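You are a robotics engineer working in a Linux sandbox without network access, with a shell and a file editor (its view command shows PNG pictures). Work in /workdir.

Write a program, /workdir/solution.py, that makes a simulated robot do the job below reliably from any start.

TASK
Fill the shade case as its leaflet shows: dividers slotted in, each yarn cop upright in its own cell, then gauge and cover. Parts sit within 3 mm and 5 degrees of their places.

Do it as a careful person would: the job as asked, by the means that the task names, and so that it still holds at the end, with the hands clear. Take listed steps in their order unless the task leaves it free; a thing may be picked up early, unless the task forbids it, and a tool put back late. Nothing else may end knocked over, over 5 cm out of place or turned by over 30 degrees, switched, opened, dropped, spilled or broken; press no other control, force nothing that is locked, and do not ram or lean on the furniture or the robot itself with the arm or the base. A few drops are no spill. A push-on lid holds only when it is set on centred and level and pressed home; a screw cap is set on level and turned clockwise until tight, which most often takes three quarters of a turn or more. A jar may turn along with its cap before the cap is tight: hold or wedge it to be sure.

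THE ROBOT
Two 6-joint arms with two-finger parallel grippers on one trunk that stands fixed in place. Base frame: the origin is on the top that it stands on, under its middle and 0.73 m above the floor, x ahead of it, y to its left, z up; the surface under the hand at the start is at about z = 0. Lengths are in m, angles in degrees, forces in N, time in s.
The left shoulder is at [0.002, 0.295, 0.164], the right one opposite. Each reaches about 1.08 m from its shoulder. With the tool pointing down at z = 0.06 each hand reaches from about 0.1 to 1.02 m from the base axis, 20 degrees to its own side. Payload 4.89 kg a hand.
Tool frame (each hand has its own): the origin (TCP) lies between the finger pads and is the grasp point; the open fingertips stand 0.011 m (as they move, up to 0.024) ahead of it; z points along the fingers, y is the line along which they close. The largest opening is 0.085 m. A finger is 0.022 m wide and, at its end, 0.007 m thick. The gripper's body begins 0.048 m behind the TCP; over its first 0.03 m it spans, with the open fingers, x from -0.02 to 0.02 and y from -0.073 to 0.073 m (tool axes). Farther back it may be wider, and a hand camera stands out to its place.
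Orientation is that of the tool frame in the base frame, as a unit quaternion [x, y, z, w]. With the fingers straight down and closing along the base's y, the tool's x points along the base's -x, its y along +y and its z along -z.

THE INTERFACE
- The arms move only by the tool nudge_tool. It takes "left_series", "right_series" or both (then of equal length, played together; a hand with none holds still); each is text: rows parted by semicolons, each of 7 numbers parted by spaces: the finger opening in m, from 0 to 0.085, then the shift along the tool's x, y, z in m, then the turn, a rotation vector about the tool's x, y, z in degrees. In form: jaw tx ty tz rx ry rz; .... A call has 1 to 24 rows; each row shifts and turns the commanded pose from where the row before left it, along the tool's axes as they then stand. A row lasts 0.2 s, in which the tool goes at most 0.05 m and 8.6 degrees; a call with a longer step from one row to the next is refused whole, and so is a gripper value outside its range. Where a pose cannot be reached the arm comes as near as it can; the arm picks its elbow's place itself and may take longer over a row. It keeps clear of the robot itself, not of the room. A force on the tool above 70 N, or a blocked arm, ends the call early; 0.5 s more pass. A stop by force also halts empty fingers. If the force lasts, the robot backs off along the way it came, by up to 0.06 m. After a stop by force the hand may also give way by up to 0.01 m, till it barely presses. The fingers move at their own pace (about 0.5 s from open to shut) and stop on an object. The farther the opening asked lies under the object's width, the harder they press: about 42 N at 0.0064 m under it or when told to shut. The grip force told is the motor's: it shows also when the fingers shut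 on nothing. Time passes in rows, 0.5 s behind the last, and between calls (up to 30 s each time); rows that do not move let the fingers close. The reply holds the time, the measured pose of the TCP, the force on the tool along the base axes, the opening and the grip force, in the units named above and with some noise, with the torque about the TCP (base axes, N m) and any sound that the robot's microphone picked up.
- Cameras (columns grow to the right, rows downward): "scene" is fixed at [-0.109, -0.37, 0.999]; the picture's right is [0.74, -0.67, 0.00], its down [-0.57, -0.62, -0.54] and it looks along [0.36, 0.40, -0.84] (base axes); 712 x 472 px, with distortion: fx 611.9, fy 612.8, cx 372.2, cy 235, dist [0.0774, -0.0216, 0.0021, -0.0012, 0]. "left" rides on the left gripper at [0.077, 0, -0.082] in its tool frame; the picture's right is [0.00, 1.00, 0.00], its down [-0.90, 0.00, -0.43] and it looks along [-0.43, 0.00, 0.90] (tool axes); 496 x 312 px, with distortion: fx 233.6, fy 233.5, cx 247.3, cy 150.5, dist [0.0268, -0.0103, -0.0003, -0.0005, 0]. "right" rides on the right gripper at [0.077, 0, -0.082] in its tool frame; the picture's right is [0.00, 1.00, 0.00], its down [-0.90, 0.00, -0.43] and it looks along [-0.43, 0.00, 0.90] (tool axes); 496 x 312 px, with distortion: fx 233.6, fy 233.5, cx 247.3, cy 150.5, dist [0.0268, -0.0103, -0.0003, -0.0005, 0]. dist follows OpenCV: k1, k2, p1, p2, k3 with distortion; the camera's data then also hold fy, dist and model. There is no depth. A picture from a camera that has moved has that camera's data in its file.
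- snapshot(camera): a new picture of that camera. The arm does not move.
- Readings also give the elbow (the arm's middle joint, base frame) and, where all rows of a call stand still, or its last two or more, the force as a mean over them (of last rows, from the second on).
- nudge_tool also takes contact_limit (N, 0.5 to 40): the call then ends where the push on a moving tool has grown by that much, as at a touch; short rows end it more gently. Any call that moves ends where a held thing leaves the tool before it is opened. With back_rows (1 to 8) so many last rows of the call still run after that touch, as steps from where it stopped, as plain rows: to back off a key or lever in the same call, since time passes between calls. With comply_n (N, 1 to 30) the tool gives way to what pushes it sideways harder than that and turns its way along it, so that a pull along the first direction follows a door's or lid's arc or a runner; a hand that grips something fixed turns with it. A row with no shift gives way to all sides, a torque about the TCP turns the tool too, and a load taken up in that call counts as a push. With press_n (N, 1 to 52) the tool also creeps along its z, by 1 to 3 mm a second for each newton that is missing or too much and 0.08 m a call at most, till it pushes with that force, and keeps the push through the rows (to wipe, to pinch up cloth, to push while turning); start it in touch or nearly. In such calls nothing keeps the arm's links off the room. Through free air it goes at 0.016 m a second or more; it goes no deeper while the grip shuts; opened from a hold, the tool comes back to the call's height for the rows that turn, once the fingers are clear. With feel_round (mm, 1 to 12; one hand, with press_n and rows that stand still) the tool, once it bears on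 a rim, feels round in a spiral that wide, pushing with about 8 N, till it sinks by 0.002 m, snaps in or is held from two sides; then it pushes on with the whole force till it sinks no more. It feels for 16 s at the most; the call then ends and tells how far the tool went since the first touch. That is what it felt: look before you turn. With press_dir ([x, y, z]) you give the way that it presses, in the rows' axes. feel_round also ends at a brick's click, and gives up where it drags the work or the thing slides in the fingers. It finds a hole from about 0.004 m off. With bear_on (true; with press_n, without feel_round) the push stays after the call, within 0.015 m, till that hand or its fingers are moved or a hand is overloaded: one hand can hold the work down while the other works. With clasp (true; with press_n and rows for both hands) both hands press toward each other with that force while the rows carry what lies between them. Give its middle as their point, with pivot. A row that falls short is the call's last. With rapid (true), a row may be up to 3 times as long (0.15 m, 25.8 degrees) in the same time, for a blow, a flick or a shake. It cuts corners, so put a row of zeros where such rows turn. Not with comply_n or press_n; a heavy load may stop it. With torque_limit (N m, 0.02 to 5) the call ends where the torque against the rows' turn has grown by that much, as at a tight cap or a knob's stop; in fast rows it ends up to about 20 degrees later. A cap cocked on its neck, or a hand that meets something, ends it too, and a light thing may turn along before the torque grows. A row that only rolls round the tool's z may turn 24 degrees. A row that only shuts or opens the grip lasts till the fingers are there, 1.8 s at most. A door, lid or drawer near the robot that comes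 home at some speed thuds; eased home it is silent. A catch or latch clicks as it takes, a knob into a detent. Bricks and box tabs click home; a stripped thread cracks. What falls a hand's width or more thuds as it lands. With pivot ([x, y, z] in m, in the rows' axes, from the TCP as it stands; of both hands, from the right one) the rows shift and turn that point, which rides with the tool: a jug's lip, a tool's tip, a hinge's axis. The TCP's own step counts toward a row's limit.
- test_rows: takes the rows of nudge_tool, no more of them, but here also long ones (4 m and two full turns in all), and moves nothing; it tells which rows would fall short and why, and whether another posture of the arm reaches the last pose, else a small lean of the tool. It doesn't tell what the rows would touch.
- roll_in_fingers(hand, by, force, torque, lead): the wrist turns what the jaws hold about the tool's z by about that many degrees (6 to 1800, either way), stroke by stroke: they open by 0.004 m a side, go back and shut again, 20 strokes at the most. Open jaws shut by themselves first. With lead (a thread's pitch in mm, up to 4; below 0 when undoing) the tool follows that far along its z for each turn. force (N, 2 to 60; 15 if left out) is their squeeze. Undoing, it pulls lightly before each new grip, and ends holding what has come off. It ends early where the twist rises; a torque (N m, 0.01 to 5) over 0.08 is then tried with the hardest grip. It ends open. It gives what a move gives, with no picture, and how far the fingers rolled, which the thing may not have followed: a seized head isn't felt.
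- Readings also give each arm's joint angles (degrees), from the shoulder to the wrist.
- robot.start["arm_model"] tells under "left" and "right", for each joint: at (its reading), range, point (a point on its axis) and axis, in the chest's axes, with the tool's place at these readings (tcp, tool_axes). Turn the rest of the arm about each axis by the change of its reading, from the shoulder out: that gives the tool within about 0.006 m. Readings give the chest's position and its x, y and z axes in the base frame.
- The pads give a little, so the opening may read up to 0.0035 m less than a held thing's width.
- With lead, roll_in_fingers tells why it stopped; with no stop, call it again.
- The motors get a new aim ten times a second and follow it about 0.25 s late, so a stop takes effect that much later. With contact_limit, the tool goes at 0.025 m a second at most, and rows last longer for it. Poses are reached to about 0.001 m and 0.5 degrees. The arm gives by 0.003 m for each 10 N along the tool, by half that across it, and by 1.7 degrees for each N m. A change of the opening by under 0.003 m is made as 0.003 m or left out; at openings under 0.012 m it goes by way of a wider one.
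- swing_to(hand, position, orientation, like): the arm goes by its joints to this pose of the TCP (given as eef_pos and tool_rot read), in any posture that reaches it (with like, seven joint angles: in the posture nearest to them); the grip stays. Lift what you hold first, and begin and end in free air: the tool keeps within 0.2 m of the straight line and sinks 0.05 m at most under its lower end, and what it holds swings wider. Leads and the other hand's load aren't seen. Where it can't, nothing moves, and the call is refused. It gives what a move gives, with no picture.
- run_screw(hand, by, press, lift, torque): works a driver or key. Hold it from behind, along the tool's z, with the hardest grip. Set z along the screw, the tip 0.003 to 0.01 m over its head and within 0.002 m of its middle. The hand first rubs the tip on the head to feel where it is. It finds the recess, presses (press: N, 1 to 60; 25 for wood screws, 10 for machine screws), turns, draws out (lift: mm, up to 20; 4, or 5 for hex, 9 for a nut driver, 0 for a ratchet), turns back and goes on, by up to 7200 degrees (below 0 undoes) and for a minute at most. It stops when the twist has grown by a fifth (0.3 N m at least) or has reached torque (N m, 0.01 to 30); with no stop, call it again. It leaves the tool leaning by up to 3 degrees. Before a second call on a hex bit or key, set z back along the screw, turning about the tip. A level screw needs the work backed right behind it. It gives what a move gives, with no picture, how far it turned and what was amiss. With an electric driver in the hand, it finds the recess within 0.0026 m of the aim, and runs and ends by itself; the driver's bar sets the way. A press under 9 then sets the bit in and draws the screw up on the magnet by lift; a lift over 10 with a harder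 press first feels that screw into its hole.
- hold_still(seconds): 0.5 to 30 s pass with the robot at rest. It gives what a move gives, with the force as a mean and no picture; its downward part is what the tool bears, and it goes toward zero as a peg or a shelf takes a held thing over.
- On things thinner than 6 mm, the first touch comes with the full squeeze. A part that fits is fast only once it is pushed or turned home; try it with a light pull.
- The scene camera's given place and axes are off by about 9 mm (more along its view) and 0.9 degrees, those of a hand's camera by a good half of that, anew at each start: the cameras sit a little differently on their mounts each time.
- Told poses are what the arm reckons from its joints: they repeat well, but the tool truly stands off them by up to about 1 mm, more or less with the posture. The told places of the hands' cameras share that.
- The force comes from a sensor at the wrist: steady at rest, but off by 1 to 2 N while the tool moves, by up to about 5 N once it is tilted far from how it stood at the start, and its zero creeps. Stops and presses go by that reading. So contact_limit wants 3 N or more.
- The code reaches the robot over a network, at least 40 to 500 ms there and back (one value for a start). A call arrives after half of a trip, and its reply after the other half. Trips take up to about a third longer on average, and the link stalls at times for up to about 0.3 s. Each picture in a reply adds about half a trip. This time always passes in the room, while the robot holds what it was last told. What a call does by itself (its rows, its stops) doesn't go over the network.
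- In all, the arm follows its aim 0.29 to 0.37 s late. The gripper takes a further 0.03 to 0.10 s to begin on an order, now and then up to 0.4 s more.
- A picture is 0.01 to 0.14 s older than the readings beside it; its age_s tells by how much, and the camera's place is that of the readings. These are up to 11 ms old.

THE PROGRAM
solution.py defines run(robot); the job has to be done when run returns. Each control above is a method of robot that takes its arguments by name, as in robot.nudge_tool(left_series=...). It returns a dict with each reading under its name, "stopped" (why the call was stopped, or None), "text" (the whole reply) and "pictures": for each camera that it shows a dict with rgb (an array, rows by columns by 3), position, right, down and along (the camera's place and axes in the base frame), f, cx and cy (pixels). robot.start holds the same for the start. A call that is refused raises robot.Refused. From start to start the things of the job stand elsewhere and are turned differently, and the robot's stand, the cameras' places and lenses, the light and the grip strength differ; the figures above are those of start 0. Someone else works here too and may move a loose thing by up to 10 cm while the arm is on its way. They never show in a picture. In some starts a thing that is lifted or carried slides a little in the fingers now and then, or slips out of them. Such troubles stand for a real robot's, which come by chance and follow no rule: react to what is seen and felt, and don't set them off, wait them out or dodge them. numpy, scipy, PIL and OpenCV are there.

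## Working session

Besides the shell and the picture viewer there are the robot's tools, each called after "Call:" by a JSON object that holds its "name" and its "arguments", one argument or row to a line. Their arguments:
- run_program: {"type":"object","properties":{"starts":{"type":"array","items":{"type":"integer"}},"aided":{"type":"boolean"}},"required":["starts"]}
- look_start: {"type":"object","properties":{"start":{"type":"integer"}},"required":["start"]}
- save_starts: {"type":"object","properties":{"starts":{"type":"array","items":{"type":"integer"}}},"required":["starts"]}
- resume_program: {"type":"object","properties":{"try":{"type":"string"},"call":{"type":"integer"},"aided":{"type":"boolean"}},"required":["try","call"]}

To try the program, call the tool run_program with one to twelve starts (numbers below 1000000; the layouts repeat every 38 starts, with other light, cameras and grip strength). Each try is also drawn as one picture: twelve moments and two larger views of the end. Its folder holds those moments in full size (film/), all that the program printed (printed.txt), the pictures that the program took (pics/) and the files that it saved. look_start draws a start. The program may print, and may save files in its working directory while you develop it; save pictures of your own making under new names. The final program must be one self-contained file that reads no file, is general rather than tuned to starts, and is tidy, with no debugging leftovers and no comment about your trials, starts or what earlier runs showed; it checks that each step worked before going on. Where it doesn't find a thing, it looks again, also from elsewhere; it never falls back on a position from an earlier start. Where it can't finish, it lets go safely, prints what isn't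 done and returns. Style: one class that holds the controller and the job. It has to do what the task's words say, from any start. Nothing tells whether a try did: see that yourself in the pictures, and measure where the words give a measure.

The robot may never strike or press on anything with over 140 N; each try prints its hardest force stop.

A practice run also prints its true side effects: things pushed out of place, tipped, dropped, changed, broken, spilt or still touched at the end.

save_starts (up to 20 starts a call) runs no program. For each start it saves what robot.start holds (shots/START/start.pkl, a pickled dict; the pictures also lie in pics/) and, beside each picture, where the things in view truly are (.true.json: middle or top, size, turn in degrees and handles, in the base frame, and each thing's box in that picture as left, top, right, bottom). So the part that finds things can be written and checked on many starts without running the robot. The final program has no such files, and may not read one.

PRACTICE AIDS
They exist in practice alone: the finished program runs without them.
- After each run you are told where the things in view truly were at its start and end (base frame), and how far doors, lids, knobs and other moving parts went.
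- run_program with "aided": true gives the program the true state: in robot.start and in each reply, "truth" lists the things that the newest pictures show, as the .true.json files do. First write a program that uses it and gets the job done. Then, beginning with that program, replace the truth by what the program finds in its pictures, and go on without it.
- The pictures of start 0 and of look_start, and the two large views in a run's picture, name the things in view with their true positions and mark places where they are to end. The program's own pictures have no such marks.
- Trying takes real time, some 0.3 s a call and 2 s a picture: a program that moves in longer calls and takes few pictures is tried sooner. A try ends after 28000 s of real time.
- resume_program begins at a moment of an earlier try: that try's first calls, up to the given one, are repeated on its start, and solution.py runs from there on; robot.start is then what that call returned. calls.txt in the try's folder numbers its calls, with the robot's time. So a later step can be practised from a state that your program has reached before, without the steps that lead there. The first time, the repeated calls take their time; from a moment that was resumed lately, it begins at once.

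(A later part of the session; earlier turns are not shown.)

View /workdir/runs/016_start0/film.png

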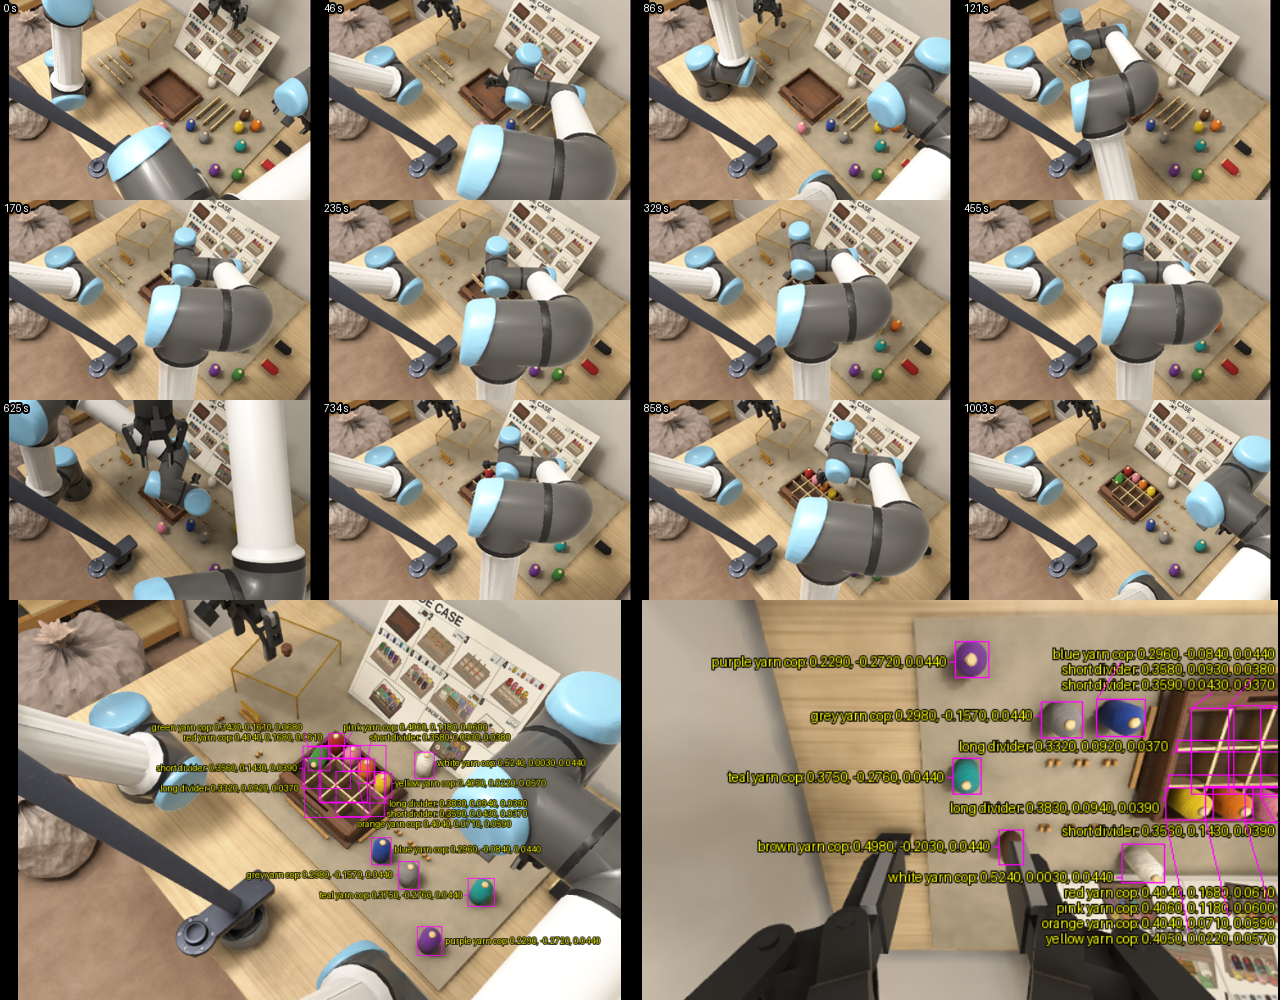

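```bash
cd /workdir; wc -l src/*.py dev/*.py; cat src/00_head.py src/10_geom.py
```

```text
    56 src/00_head.py
   191 src/10_geom.py
   189 src/20_image.py
    82 src/30_case.py
   122 src/35_cops.py
    83 src/40_kit.py
    90 src/45_grips.py
   218 src/50_motion.py
   101 src/60_plan.py
   136 src/70_track.py
   267 src/80_job.py
    49 dev/ba.py
    58 dev/base.py
    33 dev/cam.py
    78 dev/casefit.py
    15 dev/e_quant.py
     6 dev/ed.py
    33 dev/fake.py
  1531 dev/g.py
    17 dev/ld.py
    14 dev/mont.py
    11 dev/o1.py
    16 dev/o2.py
    36 dev/off.py
    23 dev/selfcol.py
    13 dev/sv.py
    13 dev/t_case.py
    29 dev/t_case2.py
    50 dev/t_case3.py
    17 dev/t_case4.py
    18 dev/t_col.py
    19 dev/t_cop.py
    19 dev/t_cop2.py
    19 dev/t_cov.py
     9 dev/t_ev.py
    14 dev/t_ev2.py
    13 dev/t_g.py
    15 dev/t_id.py
     8 dev/t_kit.py
    17 dev/t_kit2.py
    12 dev/t_leaf.py
    18 dev/t_map.py
    38 dev/t_plan.py
    18 dev/t_prof.py
    18 dev/t_r.py
     6 dev/t_rest.py
    15 dev/t_st.py
    15 dev/t_st2.py
    89 dev/tail.py
    14 dev/tile.py
  3971 total
"""Fills the shade case: long dividers, short dividers, twelve yarn cops, gauge, cover."""
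from types import SimpleNamespace as Record

import cv2
import numpy as np
from scipy.spatial.transform import Rotation

X, Y, Z = np.eye(3)
DOWN = np.diag([-1.0, 1.0, -1.0])
HANDS = ("right", "left")

# The arm. The left one is the mirror image of the right one.
ARM_BASE = np.array([0.06, -0.42, 0.164])
UPPER_ARM, FOREARM, ARM_OFFSET, WRIST_LINK, HAND_LENGTH = 0.425, 0.392, 0.134, 0.1, 0.242
JOINT_LOW = np.radians([-165, -90, 12, -60, 25, -170])
JOINT_HIGH = np.radians([165, 105, 158, 265, 155, 170])
JOINT_WEIGHTS = np.array([3, 3, 3, 1.5, 1.5, 1])
RESTS = np.radians([(*joints, 90, 0) for joints in ((0, -35, 115, 80), (-25, -35, 115, 80), (0, -40, 100, 105),
                                                    (-25, -40, 100, 105), (25, -15, 80, 65), (55, 0, 55, 35), (80, 0, 50, 20))])
CAMERA_AT = np.array([0.077, 0.0, -0.0815])
OPEN = 0.085
POST = np.array([[0, 0, 0.02, 0.055], [0, 0, 0.07, 0.055], [0.03, 0, 0.12, 0.035]]
                + [[-0.02 - 0.16 * k, 0, 0.1 + 0.7 * k, 0.03] for k in np.linspace(0, 1, 20)])

# Heights over the table, and the parts' sizes along their own axes (z is up as they are to stand).
MAT, CASE_FLOOR, RIM, CLEAR = 0.009, 0.017, 0.0488, 0.105
SIZE = {"long": (0.201, 0.004, 0.03), "short": (0.151, 0.004, 0.03), "gauge": (0.07, 0.005, 0.046),
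        "cop": (0.036, 0.036, 0.069), "cover": (0.222, 0.188, 0.106)}

# The bench in the case's frame (the middle of the cells, on the table): middle, lean about y, size.
FIXTURES = [((0, 0, -0.5), 0, (3, 3, 1)),                      # table
            ((0.12, 0, 0), 0, (0.58, 0.86, 2 * MAT)),          # mat
            ((0, -1.11, 0), 0, (3, 1, 3)),                     # side wall
            ((0.91, 0, 0), 0, (1, 3, 3)),                      # back wall
            ((0.367, 0, 0.112), 30, (0.16, 0.425, 0.33)),      # leaflet
            ((-0.007, 0, 0), 0, (0.22, 0.27, 2 * CASE_FLOOR)), # the case's plinth, then its walls
            ((0.0773, 0, 0), 0, (0.0085, 0.213, 2 * RIM)), ((-0.0853, 0, 0), 0, (0.0246, 0.213, 2 * RIM)),
            ((-0.008, 0.1023, 0), 0, (0.179, 0.0086, 2 * RIM)), ((-0.008, -0.1023, 0), 0, (0.179, 0.0086, 2 * RIM))]
ROWS, COLUMNS, GAUGE_SLOT = (0.05, 0.0, -0.05), (0.075, 0.025, -0.025, -0.075), -0.0846

# Where the cameras look from: offsets from the case, and spots in the case's frame with an offset from each.
CASE_VIEWS = [(0.1, 0.1, 0.2), (-0.1, 0.12, 0.2), (-0.08, -0.14, 0.18), (0.1, -0.12, 0.2), (0, 0, 0.2)]
BENCH = np.array([-0.33, 0.3, -0.64, 0.6])
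BENCH_VIEWS = {"right": [(0.15, -0.02, (-0.1, 0, 0.33)), (0.1, -0.2, (-0.02, 0.12, 0.28)), (0.1, -0.36, (-0.08, 0.02, 0.33)),
                         (-0.12, -0.42, (0.18, 0.06, 0.3)), (-0.05, -0.25, (0.03, -0.03, 0.32)), (-0.18, -0.2, (0.14, 0.05, 0.31)),
                         (-0.17, 0.03, (0.1, 0, 0.33))],
               "left": [(-0.06, 0.29, (0.17, 0.04, 0.24)), (-0.06, 0.29, (-0.12, -0.1, 0.24)), (0.11, 0.32, (-0.06, 0.06, 0.36)),
                        (0.12, 0.12, (-0.08, 0.06, 0.33))]}

# The leaflet's order, row by row from the back left, with each yarn's tones against the mat (see tones).
YARNS = {"red": (-0.76, 0.96, 0.41), "pink": (-0.11, 0.38, -0.08), "orange": (-0.48, 0.49, 1.0),
         "yellow": (-0.37, 0.06, 1.16), "green": (-0.71, -0.63, 0.23), "teal": (-0.53, -1.06, -0.65),
         "blue": (-0.83, -0.3, -0.87), "purple": (-0.5, 0.45, -0.64), "white": (0.16, -0.04, -0.11),
         "grey": (-0.29, -0.05, -0.14), "brown": (-0.79, 0.28, 0.3), "black": (-1.06, -0.02, -0.13)}
BACKGROUNDS = {"mat": (0, 0, 0), "shade": (-0.4, 0.02, 0.05), "table": (0.12, 0.04, 0.11), "wood": (-0.15, 0.08, 0.3),
               "case": (-0.35, 0.17, 0.1)}


# ---------------------------------------------------------------- geometry

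def unit(v):
    return v / np.maximum(np.linalg.norm(v, axis=-1, keepdims=True), 1e-12)


def dot(a, b):
    return (a * b).sum(-1)


def turn(axis, degrees):
    """Rotation matrices about an axis."""
    vector = np.radians(degrees)[..., None] * axis
    return Rotation.from_rotvec(vector.reshape(-1, 3)).as_matrix().reshape(vector.shape[:-1] + (3, 3))


def frame(position=(0, 0, 0), axes=np.eye(3)):
    """4 x 4 poses from positions and rotation matrices."""
    position = np.asarray(position, float)
    pose = np.zeros(np.broadcast_shapes(position.shape[:-1], axes.shape[:-2]) + (4, 4))
    pose[..., :3, :3], pose[..., :3, 3], pose[..., 3, 3] = axes, position, 1.0
    return pose


def nudged(values):
    """The pose made of a shift (m) and a rotation vector (rad)."""
    return frame(values[:3], Rotation.from_rotvec(values[3:]).as_matrix())


def inverse(pose):
    return np.linalg.inv(pose)


def apply(pose, points):
    return points @ np.swapaxes(pose[..., :3, :3], -1, -2) + pose[..., None, :3, 3]


def difference(a, b):
    """Shift (m) and rotation vector (degrees) from pose a to pose b, in the axes of a."""
    step = inverse(a) @ b
    return step[..., :3, 3], Rotation.from_matrix(step[..., :3, :3]).as_rotvec(degrees=True)


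def between(a, b, shares):
    """Poses on the straight way from a to b."""
    shift, rotation = difference(a, b)
    shares = np.asarray(shares, float)
    return a @ frame(shares[:, None] * shift, turn(unit(rotation), shares * np.linalg.norm(rotation)))


def grid(*axes):
    return np.stack(np.meshgrid(*axes, indexing="ij"), -1).reshape(-1, len(axes))


def other_hand(hand):
    return HANDS[hand == "right"]


def mirrored(hand, poses):
    flip = np.diag([1.0, -1.0, 1.0, 1.0])
    return poses if hand == "right" else flip @ poses @ flip


def joints_for(hand, poses):
    """Joint angles for tool poses, elbow up; NaN where a pose is out of range."""
    poses = mirrored(hand, poses)
    across, ahead = poses[..., :3, 0], poses[..., :3, 2]
    wrist = poses[..., :3, 3] - HAND_LENGTH * ahead - ARM_BASE
    with np.errstate(invalid="ignore"):
        pan = np.arctan2(wrist[..., 1], wrist[..., 0]) - np.arcsin(ARM_OFFSET / np.hypot(wrist[..., 0], wrist[..., 1]))
        out = np.stack([np.cos(pan), np.sin(pan), 0 * pan], -1)
        side = np.cross(Z, out)
        link = unit(np.cross(ahead, side))
        far, high = dot(wrist - WRIST_LINK * link, out), (wrist - WRIST_LINK * link)[..., 2]
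        elbow = np.arccos((far ** 2 + high ** 2 - UPPER_ARM ** 2 - FOREARM ** 2) / (2 * UPPER_ARM * FOREARM))
        shoulder = np.arctan2(far, high) - np.arctan2(FOREARM * np.sin(elbow), UPPER_ARM + FOREARM * np.cos(elbow))
        bend = shoulder + elbow + np.arctan2(link[..., 2], dot(link, out))
        roll = np.arctan2(dot(np.cross(across, link), ahead), -dot(link, across))
        joints = np.stack([pan, shoulder, elbow, bend, np.arccos(dot(ahead, side)), roll], -1)
        return np.where(((joints > JOINT_LOW) & (joints < JOINT_HIGH)).all(-1, keepdims=True), joints, np.nan)


def arm_shape(hand, joints):
    """The tool poses for joint angles, and the spheres (x, y, z, radius) that fill the arm's links."""
    pan, shoulder, elbow, bend, swivel, roll = np.moveaxis(joints, -1, 0)[..., None]
    out = np.cos(pan) * X + np.sin(pan) * Y
    side = np.cross(Z, out)
    upper, fore, link = (np.sin(a) * out + np.cos(a) * Z
                         for a in (shoulder, shoulder + elbow, shoulder + elbow - bend + np.pi / 2))
    ahead = np.cos(swivel) * side + np.sin(swivel) * np.cross(side, link)
    across = -np.cos(roll) * link - np.sin(roll) * np.cross(ahead, link)
    knee = ARM_BASE + UPPER_ARM * upper
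    end = knee + FOREARM * fore
    wrist = end + ARM_OFFSET * side + WRIST_LINK * link
    tool = frame(wrist + HAND_LENGTH * ahead, np.stack([across, np.cross(ahead, across), ahead], -1))
    links = [(ARM_BASE - 0.15 * Z + 0 * out, 0.17 * Z, 5, 0.07),
             (ARM_BASE + 0.07 * side, 0.085 * side, 3, 0.064),
             (ARM_BASE + 0.138 * side + 0.05 * upper, 0.33 * upper, 8, 0.057),
             (knee + 0.02 * side, 0.135 * side, 4, 0.064),
             (knee + 0.007 * side + 0.05 * fore, 0.3 * fore, 8, 0.046),
             (end - 0.018 * side, 0.125 * side, 4, 0.045),
             (wrist - 0.122 * link, 0.09 * link, 3, 0.045),
             (wrist - 0.022 * ahead, 0.085 * ahead, 4, 0.045)]
    centres = np.stack([start + share * run for start, run, count, _ in links for share in np.linspace(0, 1, count)], -2)
    radii = np.array([radius for _, _, count, radius in links for _ in range(count)])
    centres = centres if hand == "right" else centres * [1, -1, 1]
    return mirrored(hand, tool), np.concatenate([centres, radii[:, None] + 0 * centres[..., :1]], -1)


def joint_line(a, b):
    """Closely spaced joint angles from a to b."""
    return np.linspace(a, b, int(np.abs((b - a) * JOINT_WEIGHTS).max() / 0.08) + 2)


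def fingertips(opening):
    """How far the fingertips stand ahead of the TCP."""
    return 0.024 - 0.013 * (opening / OPEN) ** 2.5


def hand_spheres(opening):
    """The spheres that fill the gripper and its camera, in the tool frame."""
    half, tip = opening / 2, fingertips(opening)
    spheres = [(0, 0, -0.145, 0.04), (0, 0, -0.118, 0.04), (0.084, 0, -0.097, 0.024), (0.052, 0, -0.112, 0.014)]
    for s in (1, -1):
        spheres += [(0, s * 0.017, -0.072, 0.025), (-0.04, 0, -0.098 + s * 0.008, 0.023)]
        for x in (-0.006, 0.006):
            spheres += [(x, s * (half + 0.0038), tip - 0.005, 0.0055), (x, s * (half + 0.006), tip - 0.014, 0.007),
                        (x, s * (half + 0.007), tip - 0.024, 0.007), (x, s * (half + 0.007), tip - 0.034, 0.008),
                        (x, s * (half + 0.016), tip - 0.048, 0.013), (x, s * (half / 2 + 0.036), tip / 2 - 0.06, 0.013),
                        (x, s * 0.054, -0.073, 0.014), (x, s * (half / 2 + 0.012), tip / 2 - 0.056, 0.012)]
    return np.array(spheres)


def carried(poses, spheres):
    centres = apply(poses, spheres[:, :3])
    return np.concatenate([centres, spheres[:, 3:] + 0 * centres[..., :1]], -1)


def solid(pose, size, round_=False):
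    """A box, or a cylinder along its z, about the middle given by pose."""
    return Record(pose=pose, half=np.asarray(size) / 2, round_=round_)


def distance_to(solids, points):
    """Signed distance from points to the nearest of the solids."""
    nearest = np.full(points.shape[:-1], 1.0)
    for shape in solids:
        local = np.abs((points - shape.pose[:3, 3]) @ shape.pose[:3, :3])
        if shape.round_:
            local[..., 0], local[..., 1] = np.hypot(local[..., 0], local[..., 1]), 0.0
        excess = local - shape.half
        outside = np.maximum(excess, 0)
        nearest = np.minimum(nearest, np.sqrt(dot(outside, outside)) + np.minimum(excess.max(-1), 0))
    return nearest


def first_hit(solids, starts, lines):
    """How far rays go before they meet the box round one of the solids."""
    nearest = np.full(lines.shape[:-1], np.inf)
    for shape in solids:
        start, line = (starts - shape.pose[:3, 3]) @ shape.pose[:3, :3], lines @ shape.pose[:3, :3] + 1e-12
        enter, leave = (-np.sign(line) * shape.half - start) / line, (np.sign(line) * shape.half - start) / line
        enter, leave = np.maximum(enter.max(-1), 0), leave.min(-1)
        nearest = np.where(enter < leave, np.minimum(nearest, enter), nearest)
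    return nearest


def fixtures(case):
    """The table, the mat, the two walls, the leaflet and the case as solids."""
    return [solid(case @ frame(middle, turn(Y, lean)), size) for middle, lean, size in FIXTURES]


def gap_between(a, b):
    """The smallest gap between two sets of spheres."""
    squares = dot(a[..., :3], a[..., :3])[..., None] + dot(b[..., :3], b[..., :3])[..., None, :] \
        - 2 * a[..., :3] @ np.swapaxes(b[..., :3], -1, -2)
    return (np.sqrt(np.maximum(squares, 0)) - a[..., 3:] - b[..., None, :, 3]).min((-1, -2))


def hull(kind):
    """Points along the edges of a part, as spheres, in its own frame."""
    half = np.array(SIZE[kind]) / 2
    if kind == "cop":
        points = np.concatenate([turn(Z, np.arange(0, 360, 45)) @ (0.018 * X + z * Z) for z in (-0.034, -0.01, 0.015)]
                                + [[0.03 * Z]])
    else:
        points = grid(*[np.linspace(-h, h, int(h / 0.01) + 1) if h > 0.005 else [0.0] for h in half])
        points = points[(np.abs(points) > half - 0.004).sum(1) >= 2]
    return np.c_[points, np.zeros(len(points))]
```

```bash
cd /workdir; cat src/20_image.py src/30_case.py
```

```text
# ---------------------------------------------------------------- pictures

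def project(view, points, pose=None):
    """The pixels at which points appear; far outside the picture for points behind the camera."""
    pose = view.pose if pose is None else pose
    local = (points - pose[:3, 3]) @ pose[:3, :3]
    depth = np.maximum(local[..., 2], 1e-4)
    x, y = local[..., 0] / depth, local[..., 1] / depth
    k1, k2, p1, p2 = view.dist[:4]
    r2 = np.minimum(x * x + y * y, 3.0)
    radial = 1 + k1 * r2 + k2 * r2 * r2
    bent = np.stack([x * radial + 2 * p1 * x * y + p2 * (r2 + 2 * np.minimum(x * x, 3)),
                     y * radial + 2 * p2 * x * y + p1 * (r2 + 2 * np.minimum(y * y, 3))], -1)
    return np.clip(view.centre + view.focal * bent, -2000, 2000)


def sight_lines(view, pixels):
    matrix = np.array([[view.focal[0], 0, view.centre[0]], [0, view.focal[1], view.centre[1]], [0, 0, 1]])
    flat = cv2.undistortPoints(np.asarray(pixels, float).reshape(-1, 1, 2), matrix, view.dist)[:, 0]
    return unit(np.c_[flat, np.ones(len(flat))]) @ view.pose[:3, :3].T


def sample(image, pixels, mode=cv2.INTER_LINEAR):
    flat = pixels.reshape(-1, 2).astype(np.float32)
    padded = np.concatenate([flat, np.zeros((-len(flat) % 256 + 256, 2), np.float32)]).reshape(-1, 256, 2)
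    values = cv2.remap(image, padded, None, mode, borderMode=cv2.BORDER_REPLICATE)
    return values.reshape((-1,) + image.shape[2:])[:len(flat)].reshape(pixels.shape[:-1] + image.shape[2:])


def free_sight(view, case):
    """For each pixel, how far the camera sees before the robot is in the way; zero on the walls and the leaflet."""
    height, width = view.rgb.shape[:2]
    lines = sight_lines(view, grid(np.arange(1.5, height, 4), np.arange(1.5, width, 4))[:, ::-1])
    centres, radii = view.robot[:, :3] - view.pose[:3, 3], view.robot[:, 3] + 0.001
    apart = np.linalg.norm(centres, axis=1) > radii + 0.012
    along = lines @ centres[apart].T
    inside = radii[apart] ** 2 - dot(centres, centres)[apart] + along ** 2
    depth = np.where((inside > 0) & (along > 0), along - 0.7 * np.sqrt(np.abs(inside)), 9.0).min(1)
    if case is not None:
        bench = fixtures(case)
        backdrop = [solid(shape.pose, 2 * shape.half + 0.012) for shape in bench[2:5]]
        depth[first_hit(backdrop, view.pose[:3, 3], lines) < first_hit(bench[:1], view.pose[:3, 3], lines)] = 0
    return cv2.resize(depth.reshape(-1, len(range(1, width, 4))).astype(np.float32), (width, height),
                      interpolation=cv2.INTER_NEAREST)


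def in_sight(view, points, solids=()):
    """Which points the picture shows, with neither the robot nor one of the solids before them."""
    pixels = project(view, points)
    back = view.pose[:3, 3] - points
    seen = ((pixels > 2) & (pixels < np.array(view.rgb.shape[1::-1]) - 3)).all(-1)
    seen &= sample(view.depth, pixels, cv2.INTER_NEAREST) > np.linalg.norm(back, axis=-1)
    if solids:
        lines = unit(back[seen])
        seen[seen] = first_hit(solids, points[seen] + 0.006 * lines, lines) > np.linalg.norm(back[seen], axis=-1)
    return seen


def tones(view, reference):
    """Lightness, red-green and yellow-blue of each pixel against a reference colour, as logarithms."""
    red, green, blue = np.moveaxis(np.log(view.rgb / np.float32(reference) + np.float32(0.08)), -1, 0)
    return np.dstack([(red + green + blue) / 3 - 0.077, red - green, (red + green) / 2 - blue]).astype(np.float32)


def from_above(views, feature, height, area, cell, solids=()):
    """The mean of a feature over the views, as a map of the level plane at that height."""
    xs, ys = np.arange(area[0], area[1], cell), np.arange(area[2], area[3], cell)
    points = grid(xs, ys, [height]).reshape(len(xs), len(ys), 3)
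    total, count = 0.0, 0.0
    for view in views:
        seen = in_sight(view, points, solids)
        total, count = total + seen * sample(feature(view), project(view, points)), count + seen
    return Record(values=(total / np.maximum(count, 1)).astype(np.float32), points=points, cell=cell)


def best_matches(plan, pattern, radius, yaws, count=1, apart=0.0):
    """The best places, as (score, pose), for a pattern of weights that is given as a function of its own x and y."""
    steps = np.arange(-int(radius / plan.cell), int(radius / plan.cell) + 1) * plan.cell
    spots = grid(steps, steps, [0.0])
    best, best_yaw = np.full(plan.values.shape, -np.inf), np.zeros(plan.values.shape)
    for yaw in yaws:
        weights = pattern(*np.abs(spots @ turn(Z, yaw)).T[:2]).reshape(len(steps), -1)
        weights = np.where(weights > 0, weights / weights[weights > 0].sum(), weights / max(-weights[weights < 0].sum(), 1))
        score = cv2.filter2D(plan.values, -1, weights.astype(np.float32), borderType=cv2.BORDER_CONSTANT)
        best_yaw, best = np.where(score > best, yaw, best_yaw), np.maximum(score, best)
    matches = []
    for _ in range(count):
        index = np.unravel_index(best.argmax(), best.shape)
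        matches.append((best[index], frame(plan.points[index], turn(Z, best_yaw[index]))))
        along, across = np.moveaxis(np.abs(apply(inverse(matches[-1][1]), plan.points)), -1, 0)[:2]
        best[(along < apart) & (across < 0.015)] = -np.inf
    return matches


def find_steps(image, pixels, normals, reach):
    """Where the image falls most steeply along each normal: the offset in pixels, and by how much."""
    offsets = np.arange(-reach - 1.5, reach + 1.6, 0.5)
    spots = pixels[:, None] + offsets[:, None] * normals[:, None]
    along = (normals[:, ::-1] * [1, -1])[:, None]
    profile = sum(sample(image, spots + k * along, cv2.INTER_CUBIC) for k in (-1, 0, 1)) / 3
    fall, offsets = profile[:, :-2] - profile[:, 2:], offsets[1:-1]
    peak = (fall[:, 1:-1] >= fall[:, :-2]) & (fall[:, 1:-1] >= fall[:, 2:])
    best = np.argmax(peak * fall[:, 1:-1] * np.exp(-0.5 * (offsets[1:-1] / reach) ** 2), 1)
    rows = np.arange(len(fall))
    before, top, after = fall[rows, best], fall[rows, best + 1], fall[rows, best + 2]
    shift = 0.25 * (before - after) / np.minimum(before - 2 * top + after, -1e-9)
    return offsets[best + 1] + np.clip(shift, -0.5, 0.5), top * peak[rows, best]


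def best_shift(edges, slack):
    """The shift in the picture, up to slack pixels, that puts the most edge points on an edge."""
    steps = np.arange(-slack, slack + 0.1, 1.0 if slack < 9 else 2.0)
    shifts = grid(steps, steps)
    score = -0.05 * dot(shifts, shifts) / max(slack, 1) ** 2 * sum(len(edge[2]) for edge in edges)
    for image, least, pixels, normals in edges:
        fall = sample(image, pixels + shifts[:, None] - 1.5 * normals) - sample(image, pixels + shifts[:, None] + 1.5 * normals)
        score = score + np.tanh(fall / (4 * least)).sum(1)
    return shifts[score.argmax()]


def fit_edges(views, edges, place, spread, rounds):
    """Moves a model until its edges lie on those in the pictures.

    place(values, view) gives the poses of the model and of the camera; edges(view, pose) gives, for each kind of
    edge, an image that falls across it, the least fall that counts, its points on the model and their normals in
    the picture. spread tells how far each value is expected from zero. Each round gives how many pixels the model
    as a whole, and then each point, may be off. Returns the values, and how many edge points were met of how many.
    """
    values = np.zeros(len(spread) + 1)
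    spread = np.r_[spread, 0.5]
    for slack, reach in rounds:
        found, tried = [], 0
        for view in views:
            pose, camera = place(values, view)
            moved = Record(**{**vars(view), "pose": camera})
            kinds = [(image, least, project(moved, apply(pose, points)), normals, points)
                     for image, least, points, normals in edges(moved, pose) if len(points)]
            shift = best_shift([kind[:4] for kind in kinds], slack) if slack and kinds else 0.0
            for image, least, pixels, normals, points in kinds:
                pixels = pixels + shift
                offsets, falls = find_steps(image, pixels, normals, reach)
                good = falls > least
                found.append((view, points[good], (pixels + offsets[:, None] * normals)[good], normals[good]))
                tried += len(points)
        if sum(len(points) for _, points, _, _ in found) < 8:
            return values[:-1], 0, tried

        def misses(trial):
            poses = {id(view): place(trial, view) for view in views}
            return np.concatenate([dot(pixels - project(view, apply(poses[id(view)][0], points), poses[id(view)][1]), normals)
                                   - trial[-1] for view, points, pixels, normals in found])

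        for scale in max(0.35, reach / 5) + np.array([slack / 2, slack / 6, 0, 0]):
            miss = misses(values)
            slopes = np.stack([(misses(values + step) - miss) / 0.01 for step in np.diag(0.01 * spread)], 1)
            weights = 1 / (scale ** 2 + miss ** 2) / 4
            values = values - spread * np.linalg.solve(slopes.T * weights @ slopes + np.eye(len(values)),
                                                       slopes.T @ (weights * miss) + values / spread)
    return values[:-1], (np.abs(misses(values)) < 1.0).sum(), tried


def seen_edges(view, pose, points, tangents, outward, solids):
    """Those of a model's edge points that are in sight, and their normals in the picture, to the side of outward."""
    pixels, ahead, aside = (project(view, apply(pose, points + 1e-4 * step)) for step in (0, tangents, outward))
    normals = unit((ahead - pixels)[:, ::-1] * [1, -1])
    seen = in_sight(view, apply(pose, points), solids)
    return points[seen], (normals * np.sign(dot(aside - pixels, normals))[:, None])[seen]


def outline(view, pose, corners, solids):
    """Points round the outline of a convex model, as far as in sight, and their outward normals in the picture."""
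    pixels = project(view, apply(pose, corners))
    loop = cv2.convexHull(pixels.astype(np.float32), returnPoints=False)[:, 0]
    loop = np.r_[loop, loop[0]]
    runs = np.diff(pixels[loop], axis=0)
    lengths = np.r_[0, np.cumsum(np.linalg.norm(runs, axis=1))]
    marks = (np.arange(56) + 0.5) / 56 * lengths[-1]
    points = np.stack([np.interp(marks, lengths, column) for column in corners[loop].T], 1)
    seen = in_sight(view, apply(pose, points), solids)
    return points[seen], unit(runs[np.searchsorted(lengths, marks) - 1][:, ::-1] * [1, -1])[seen]


def along_lines(lines):
    """Points, tangents and one more direction for lines given as (from, to, count, direction)."""
    rows = [(np.add(a, share * np.subtract(b, a)), unit(np.subtract(b, a)), direction)
            for a, b, count, direction in lines for share in (np.arange(count) + 0.5) / count]
    return [np.array(column, float) for column in zip(*rows)]


# ---------------------------------------------------------------- the case

def case_model():
    """Edges of the empty case with the way to their darker side: its outline, its inner rim, its grooves and slot."""
    back, front, side, inner_x, inner_y, groove = 0.0815, -0.0976, 0.1066, 0.073, 0.098, 0.0023
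    high, low = RIM - 0.0013, RIM - 0.026
    outer = [((back, -0.1, high), (back, 0.1, high), 30, -X), ((front, -0.1, high), (front, 0.1, high), 30, X)]
    inner, upright, slot = [], [], []
    for s in (1, -1):
        outer.append(((-0.09, s * side, high), (0.075, s * side, high), 25, -s * Y))
        inner += [((s * inner_x, c - 0.019, RIM), (s * inner_x, c + 0.019, RIM), 6, -s * X) for c in COLUMNS]
        inner += [((c - 0.019, s * inner_y, RIM), (c + 0.019, s * inner_y, RIM), 6, -s * Y) for c in ROWS]
        for t in (1, -1):
            upright += [((s * inner_x, c + t * groove, RIM - 0.003), (s * inner_x, c + t * groove, low), 4, -t * Y)
                        for c in (-0.05, 0, 0.05)]
            upright += [((c + t * groove, s * inner_y, RIM - 0.003), (c + t * groove, s * inner_y, low), 4, -t * X)
                        for c in (-0.025, 0.025)]
        slot += [((GAUGE_SLOT + s * 0.003, -0.032, RIM), (GAUGE_SLOT + s * 0.003, 0.032, RIM), 12, -s * X),
                 ((GAUGE_SLOT - 0.001, s * 0.0357, RIM), (GAUGE_SLOT + 0.001, s * 0.0357, RIM), 2, -s * Y)]
    return [along_lines(lines) for lines in (outer, inner, upright, slot)]


CASE_EDGES = case_model()


def case_edges(view, pose, solids=(), groups=(0, 1, 2, 3)):
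    """The edges of the case that stand out in this view."""
    found = []
    for group in groups:
        points, tangents, dark = CASE_EDGES[group]
        back = apply(inverse(pose), view.pose[None, :3, 3]) - points
        facing = -np.sign(points) * (1 - np.abs(dark)) * [1, 1, 0] if group == 2 else dark
        shown = dot(back, facing) > (0.4, 0.1, 0.3, -9)[group] * back[:, 2]
        found.append(seen_edges(view, pose, points[shown], tangents[shown], dark[shown], solids))
    return [(view.light, 0.008, *map(np.concatenate, zip(*found)))]


def find_case(view):
    """The rough pose of the case, as the darkest and reddest rectangle of its size, or None."""
    def pattern(x, y):
        beyond = np.maximum(x - 0.089, y - 0.106)
        return 1.0 * ((beyond < 0) & (beyond > -0.025)) - 1.0 * ((beyond > 0) & (beyond < 0.025))

    plan = from_above([view], lambda v: np.clip(2 * v.tones[..., 1] - v.tones[..., 0], 0, 0.8), RIM, (0.05, 0.7, -0.4, 0.45), 0.003)
    score, pose = best_matches(plan, pattern, 0.18, np.arange(-15, 16, 2.5))[0]
    if score < 0.3:
        return None
    rough = pose @ frame((0.008, 0, -RIM))
    values, met, tried = fit_edges([view], case_edges, lambda v, _: (rough @ level_shift(v), view.pose),
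                                   [0.01, 0.01, 0.005, 0.05], ((8, 3), (3, 2), (0, 2)))
    return rough @ level_shift(values * [1, 1, 0, 1]) if met > 0.4 * tried else None


def level_shift(values):
    """The pose made of a shift (m) and a turn about z (rad)."""
    return frame(values[:3], turn(Z, np.degrees(values[3])))


def fit_case_and_mount(views, case):
    """The case's pose and the camera's true place on its hand, from several views of one camera."""
    def place(values, view):
        return case @ level_shift(values), view.told @ nudged(values[4:10])

    spread = [0.01, 0.01, 0.001, 0.02] + [0.005] * 3 + [0.01] * 3
    values, met, tried = fit_edges(views, case_edges, place, spread, ((22, 5), (10, 4), (4, 3), (0, 2), (0, 2), (0, 1.5)))
    return case @ level_shift(values), nudged(values[4:]), met / max(tried, 1)


def prepare(view, case, solids=()):
    """Adds what the finders work on: the robot's own outline, and colours measured against the mat's."""
    view.depth = free_sight(view, case)
    colours = view.rgb[view.depth > 1][::7]
    if case is not None:
        mat = apply(case, grid(np.arange(-0.16, 0.39, 0.01), np.arange(-0.42, 0.43, 0.01), [MAT + 0.002]))
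        mat = mat[in_sight(view, mat, solids)]
        colours = sample(view.rgb, project(view, mat)) if len(mat) > 40 else colours
    brighter = colours[colours.sum(1) >= np.percentile(colours.sum(1), 30)]
    view.reference = np.maximum(np.median(brighter, 0), 20)
    view.tones = tones(view, view.reference)
    view.light = np.float32(0.4 * (view.rgb @ [0.3, 0.59, 0.11] / view.reference.mean()) ** 2.2)
```

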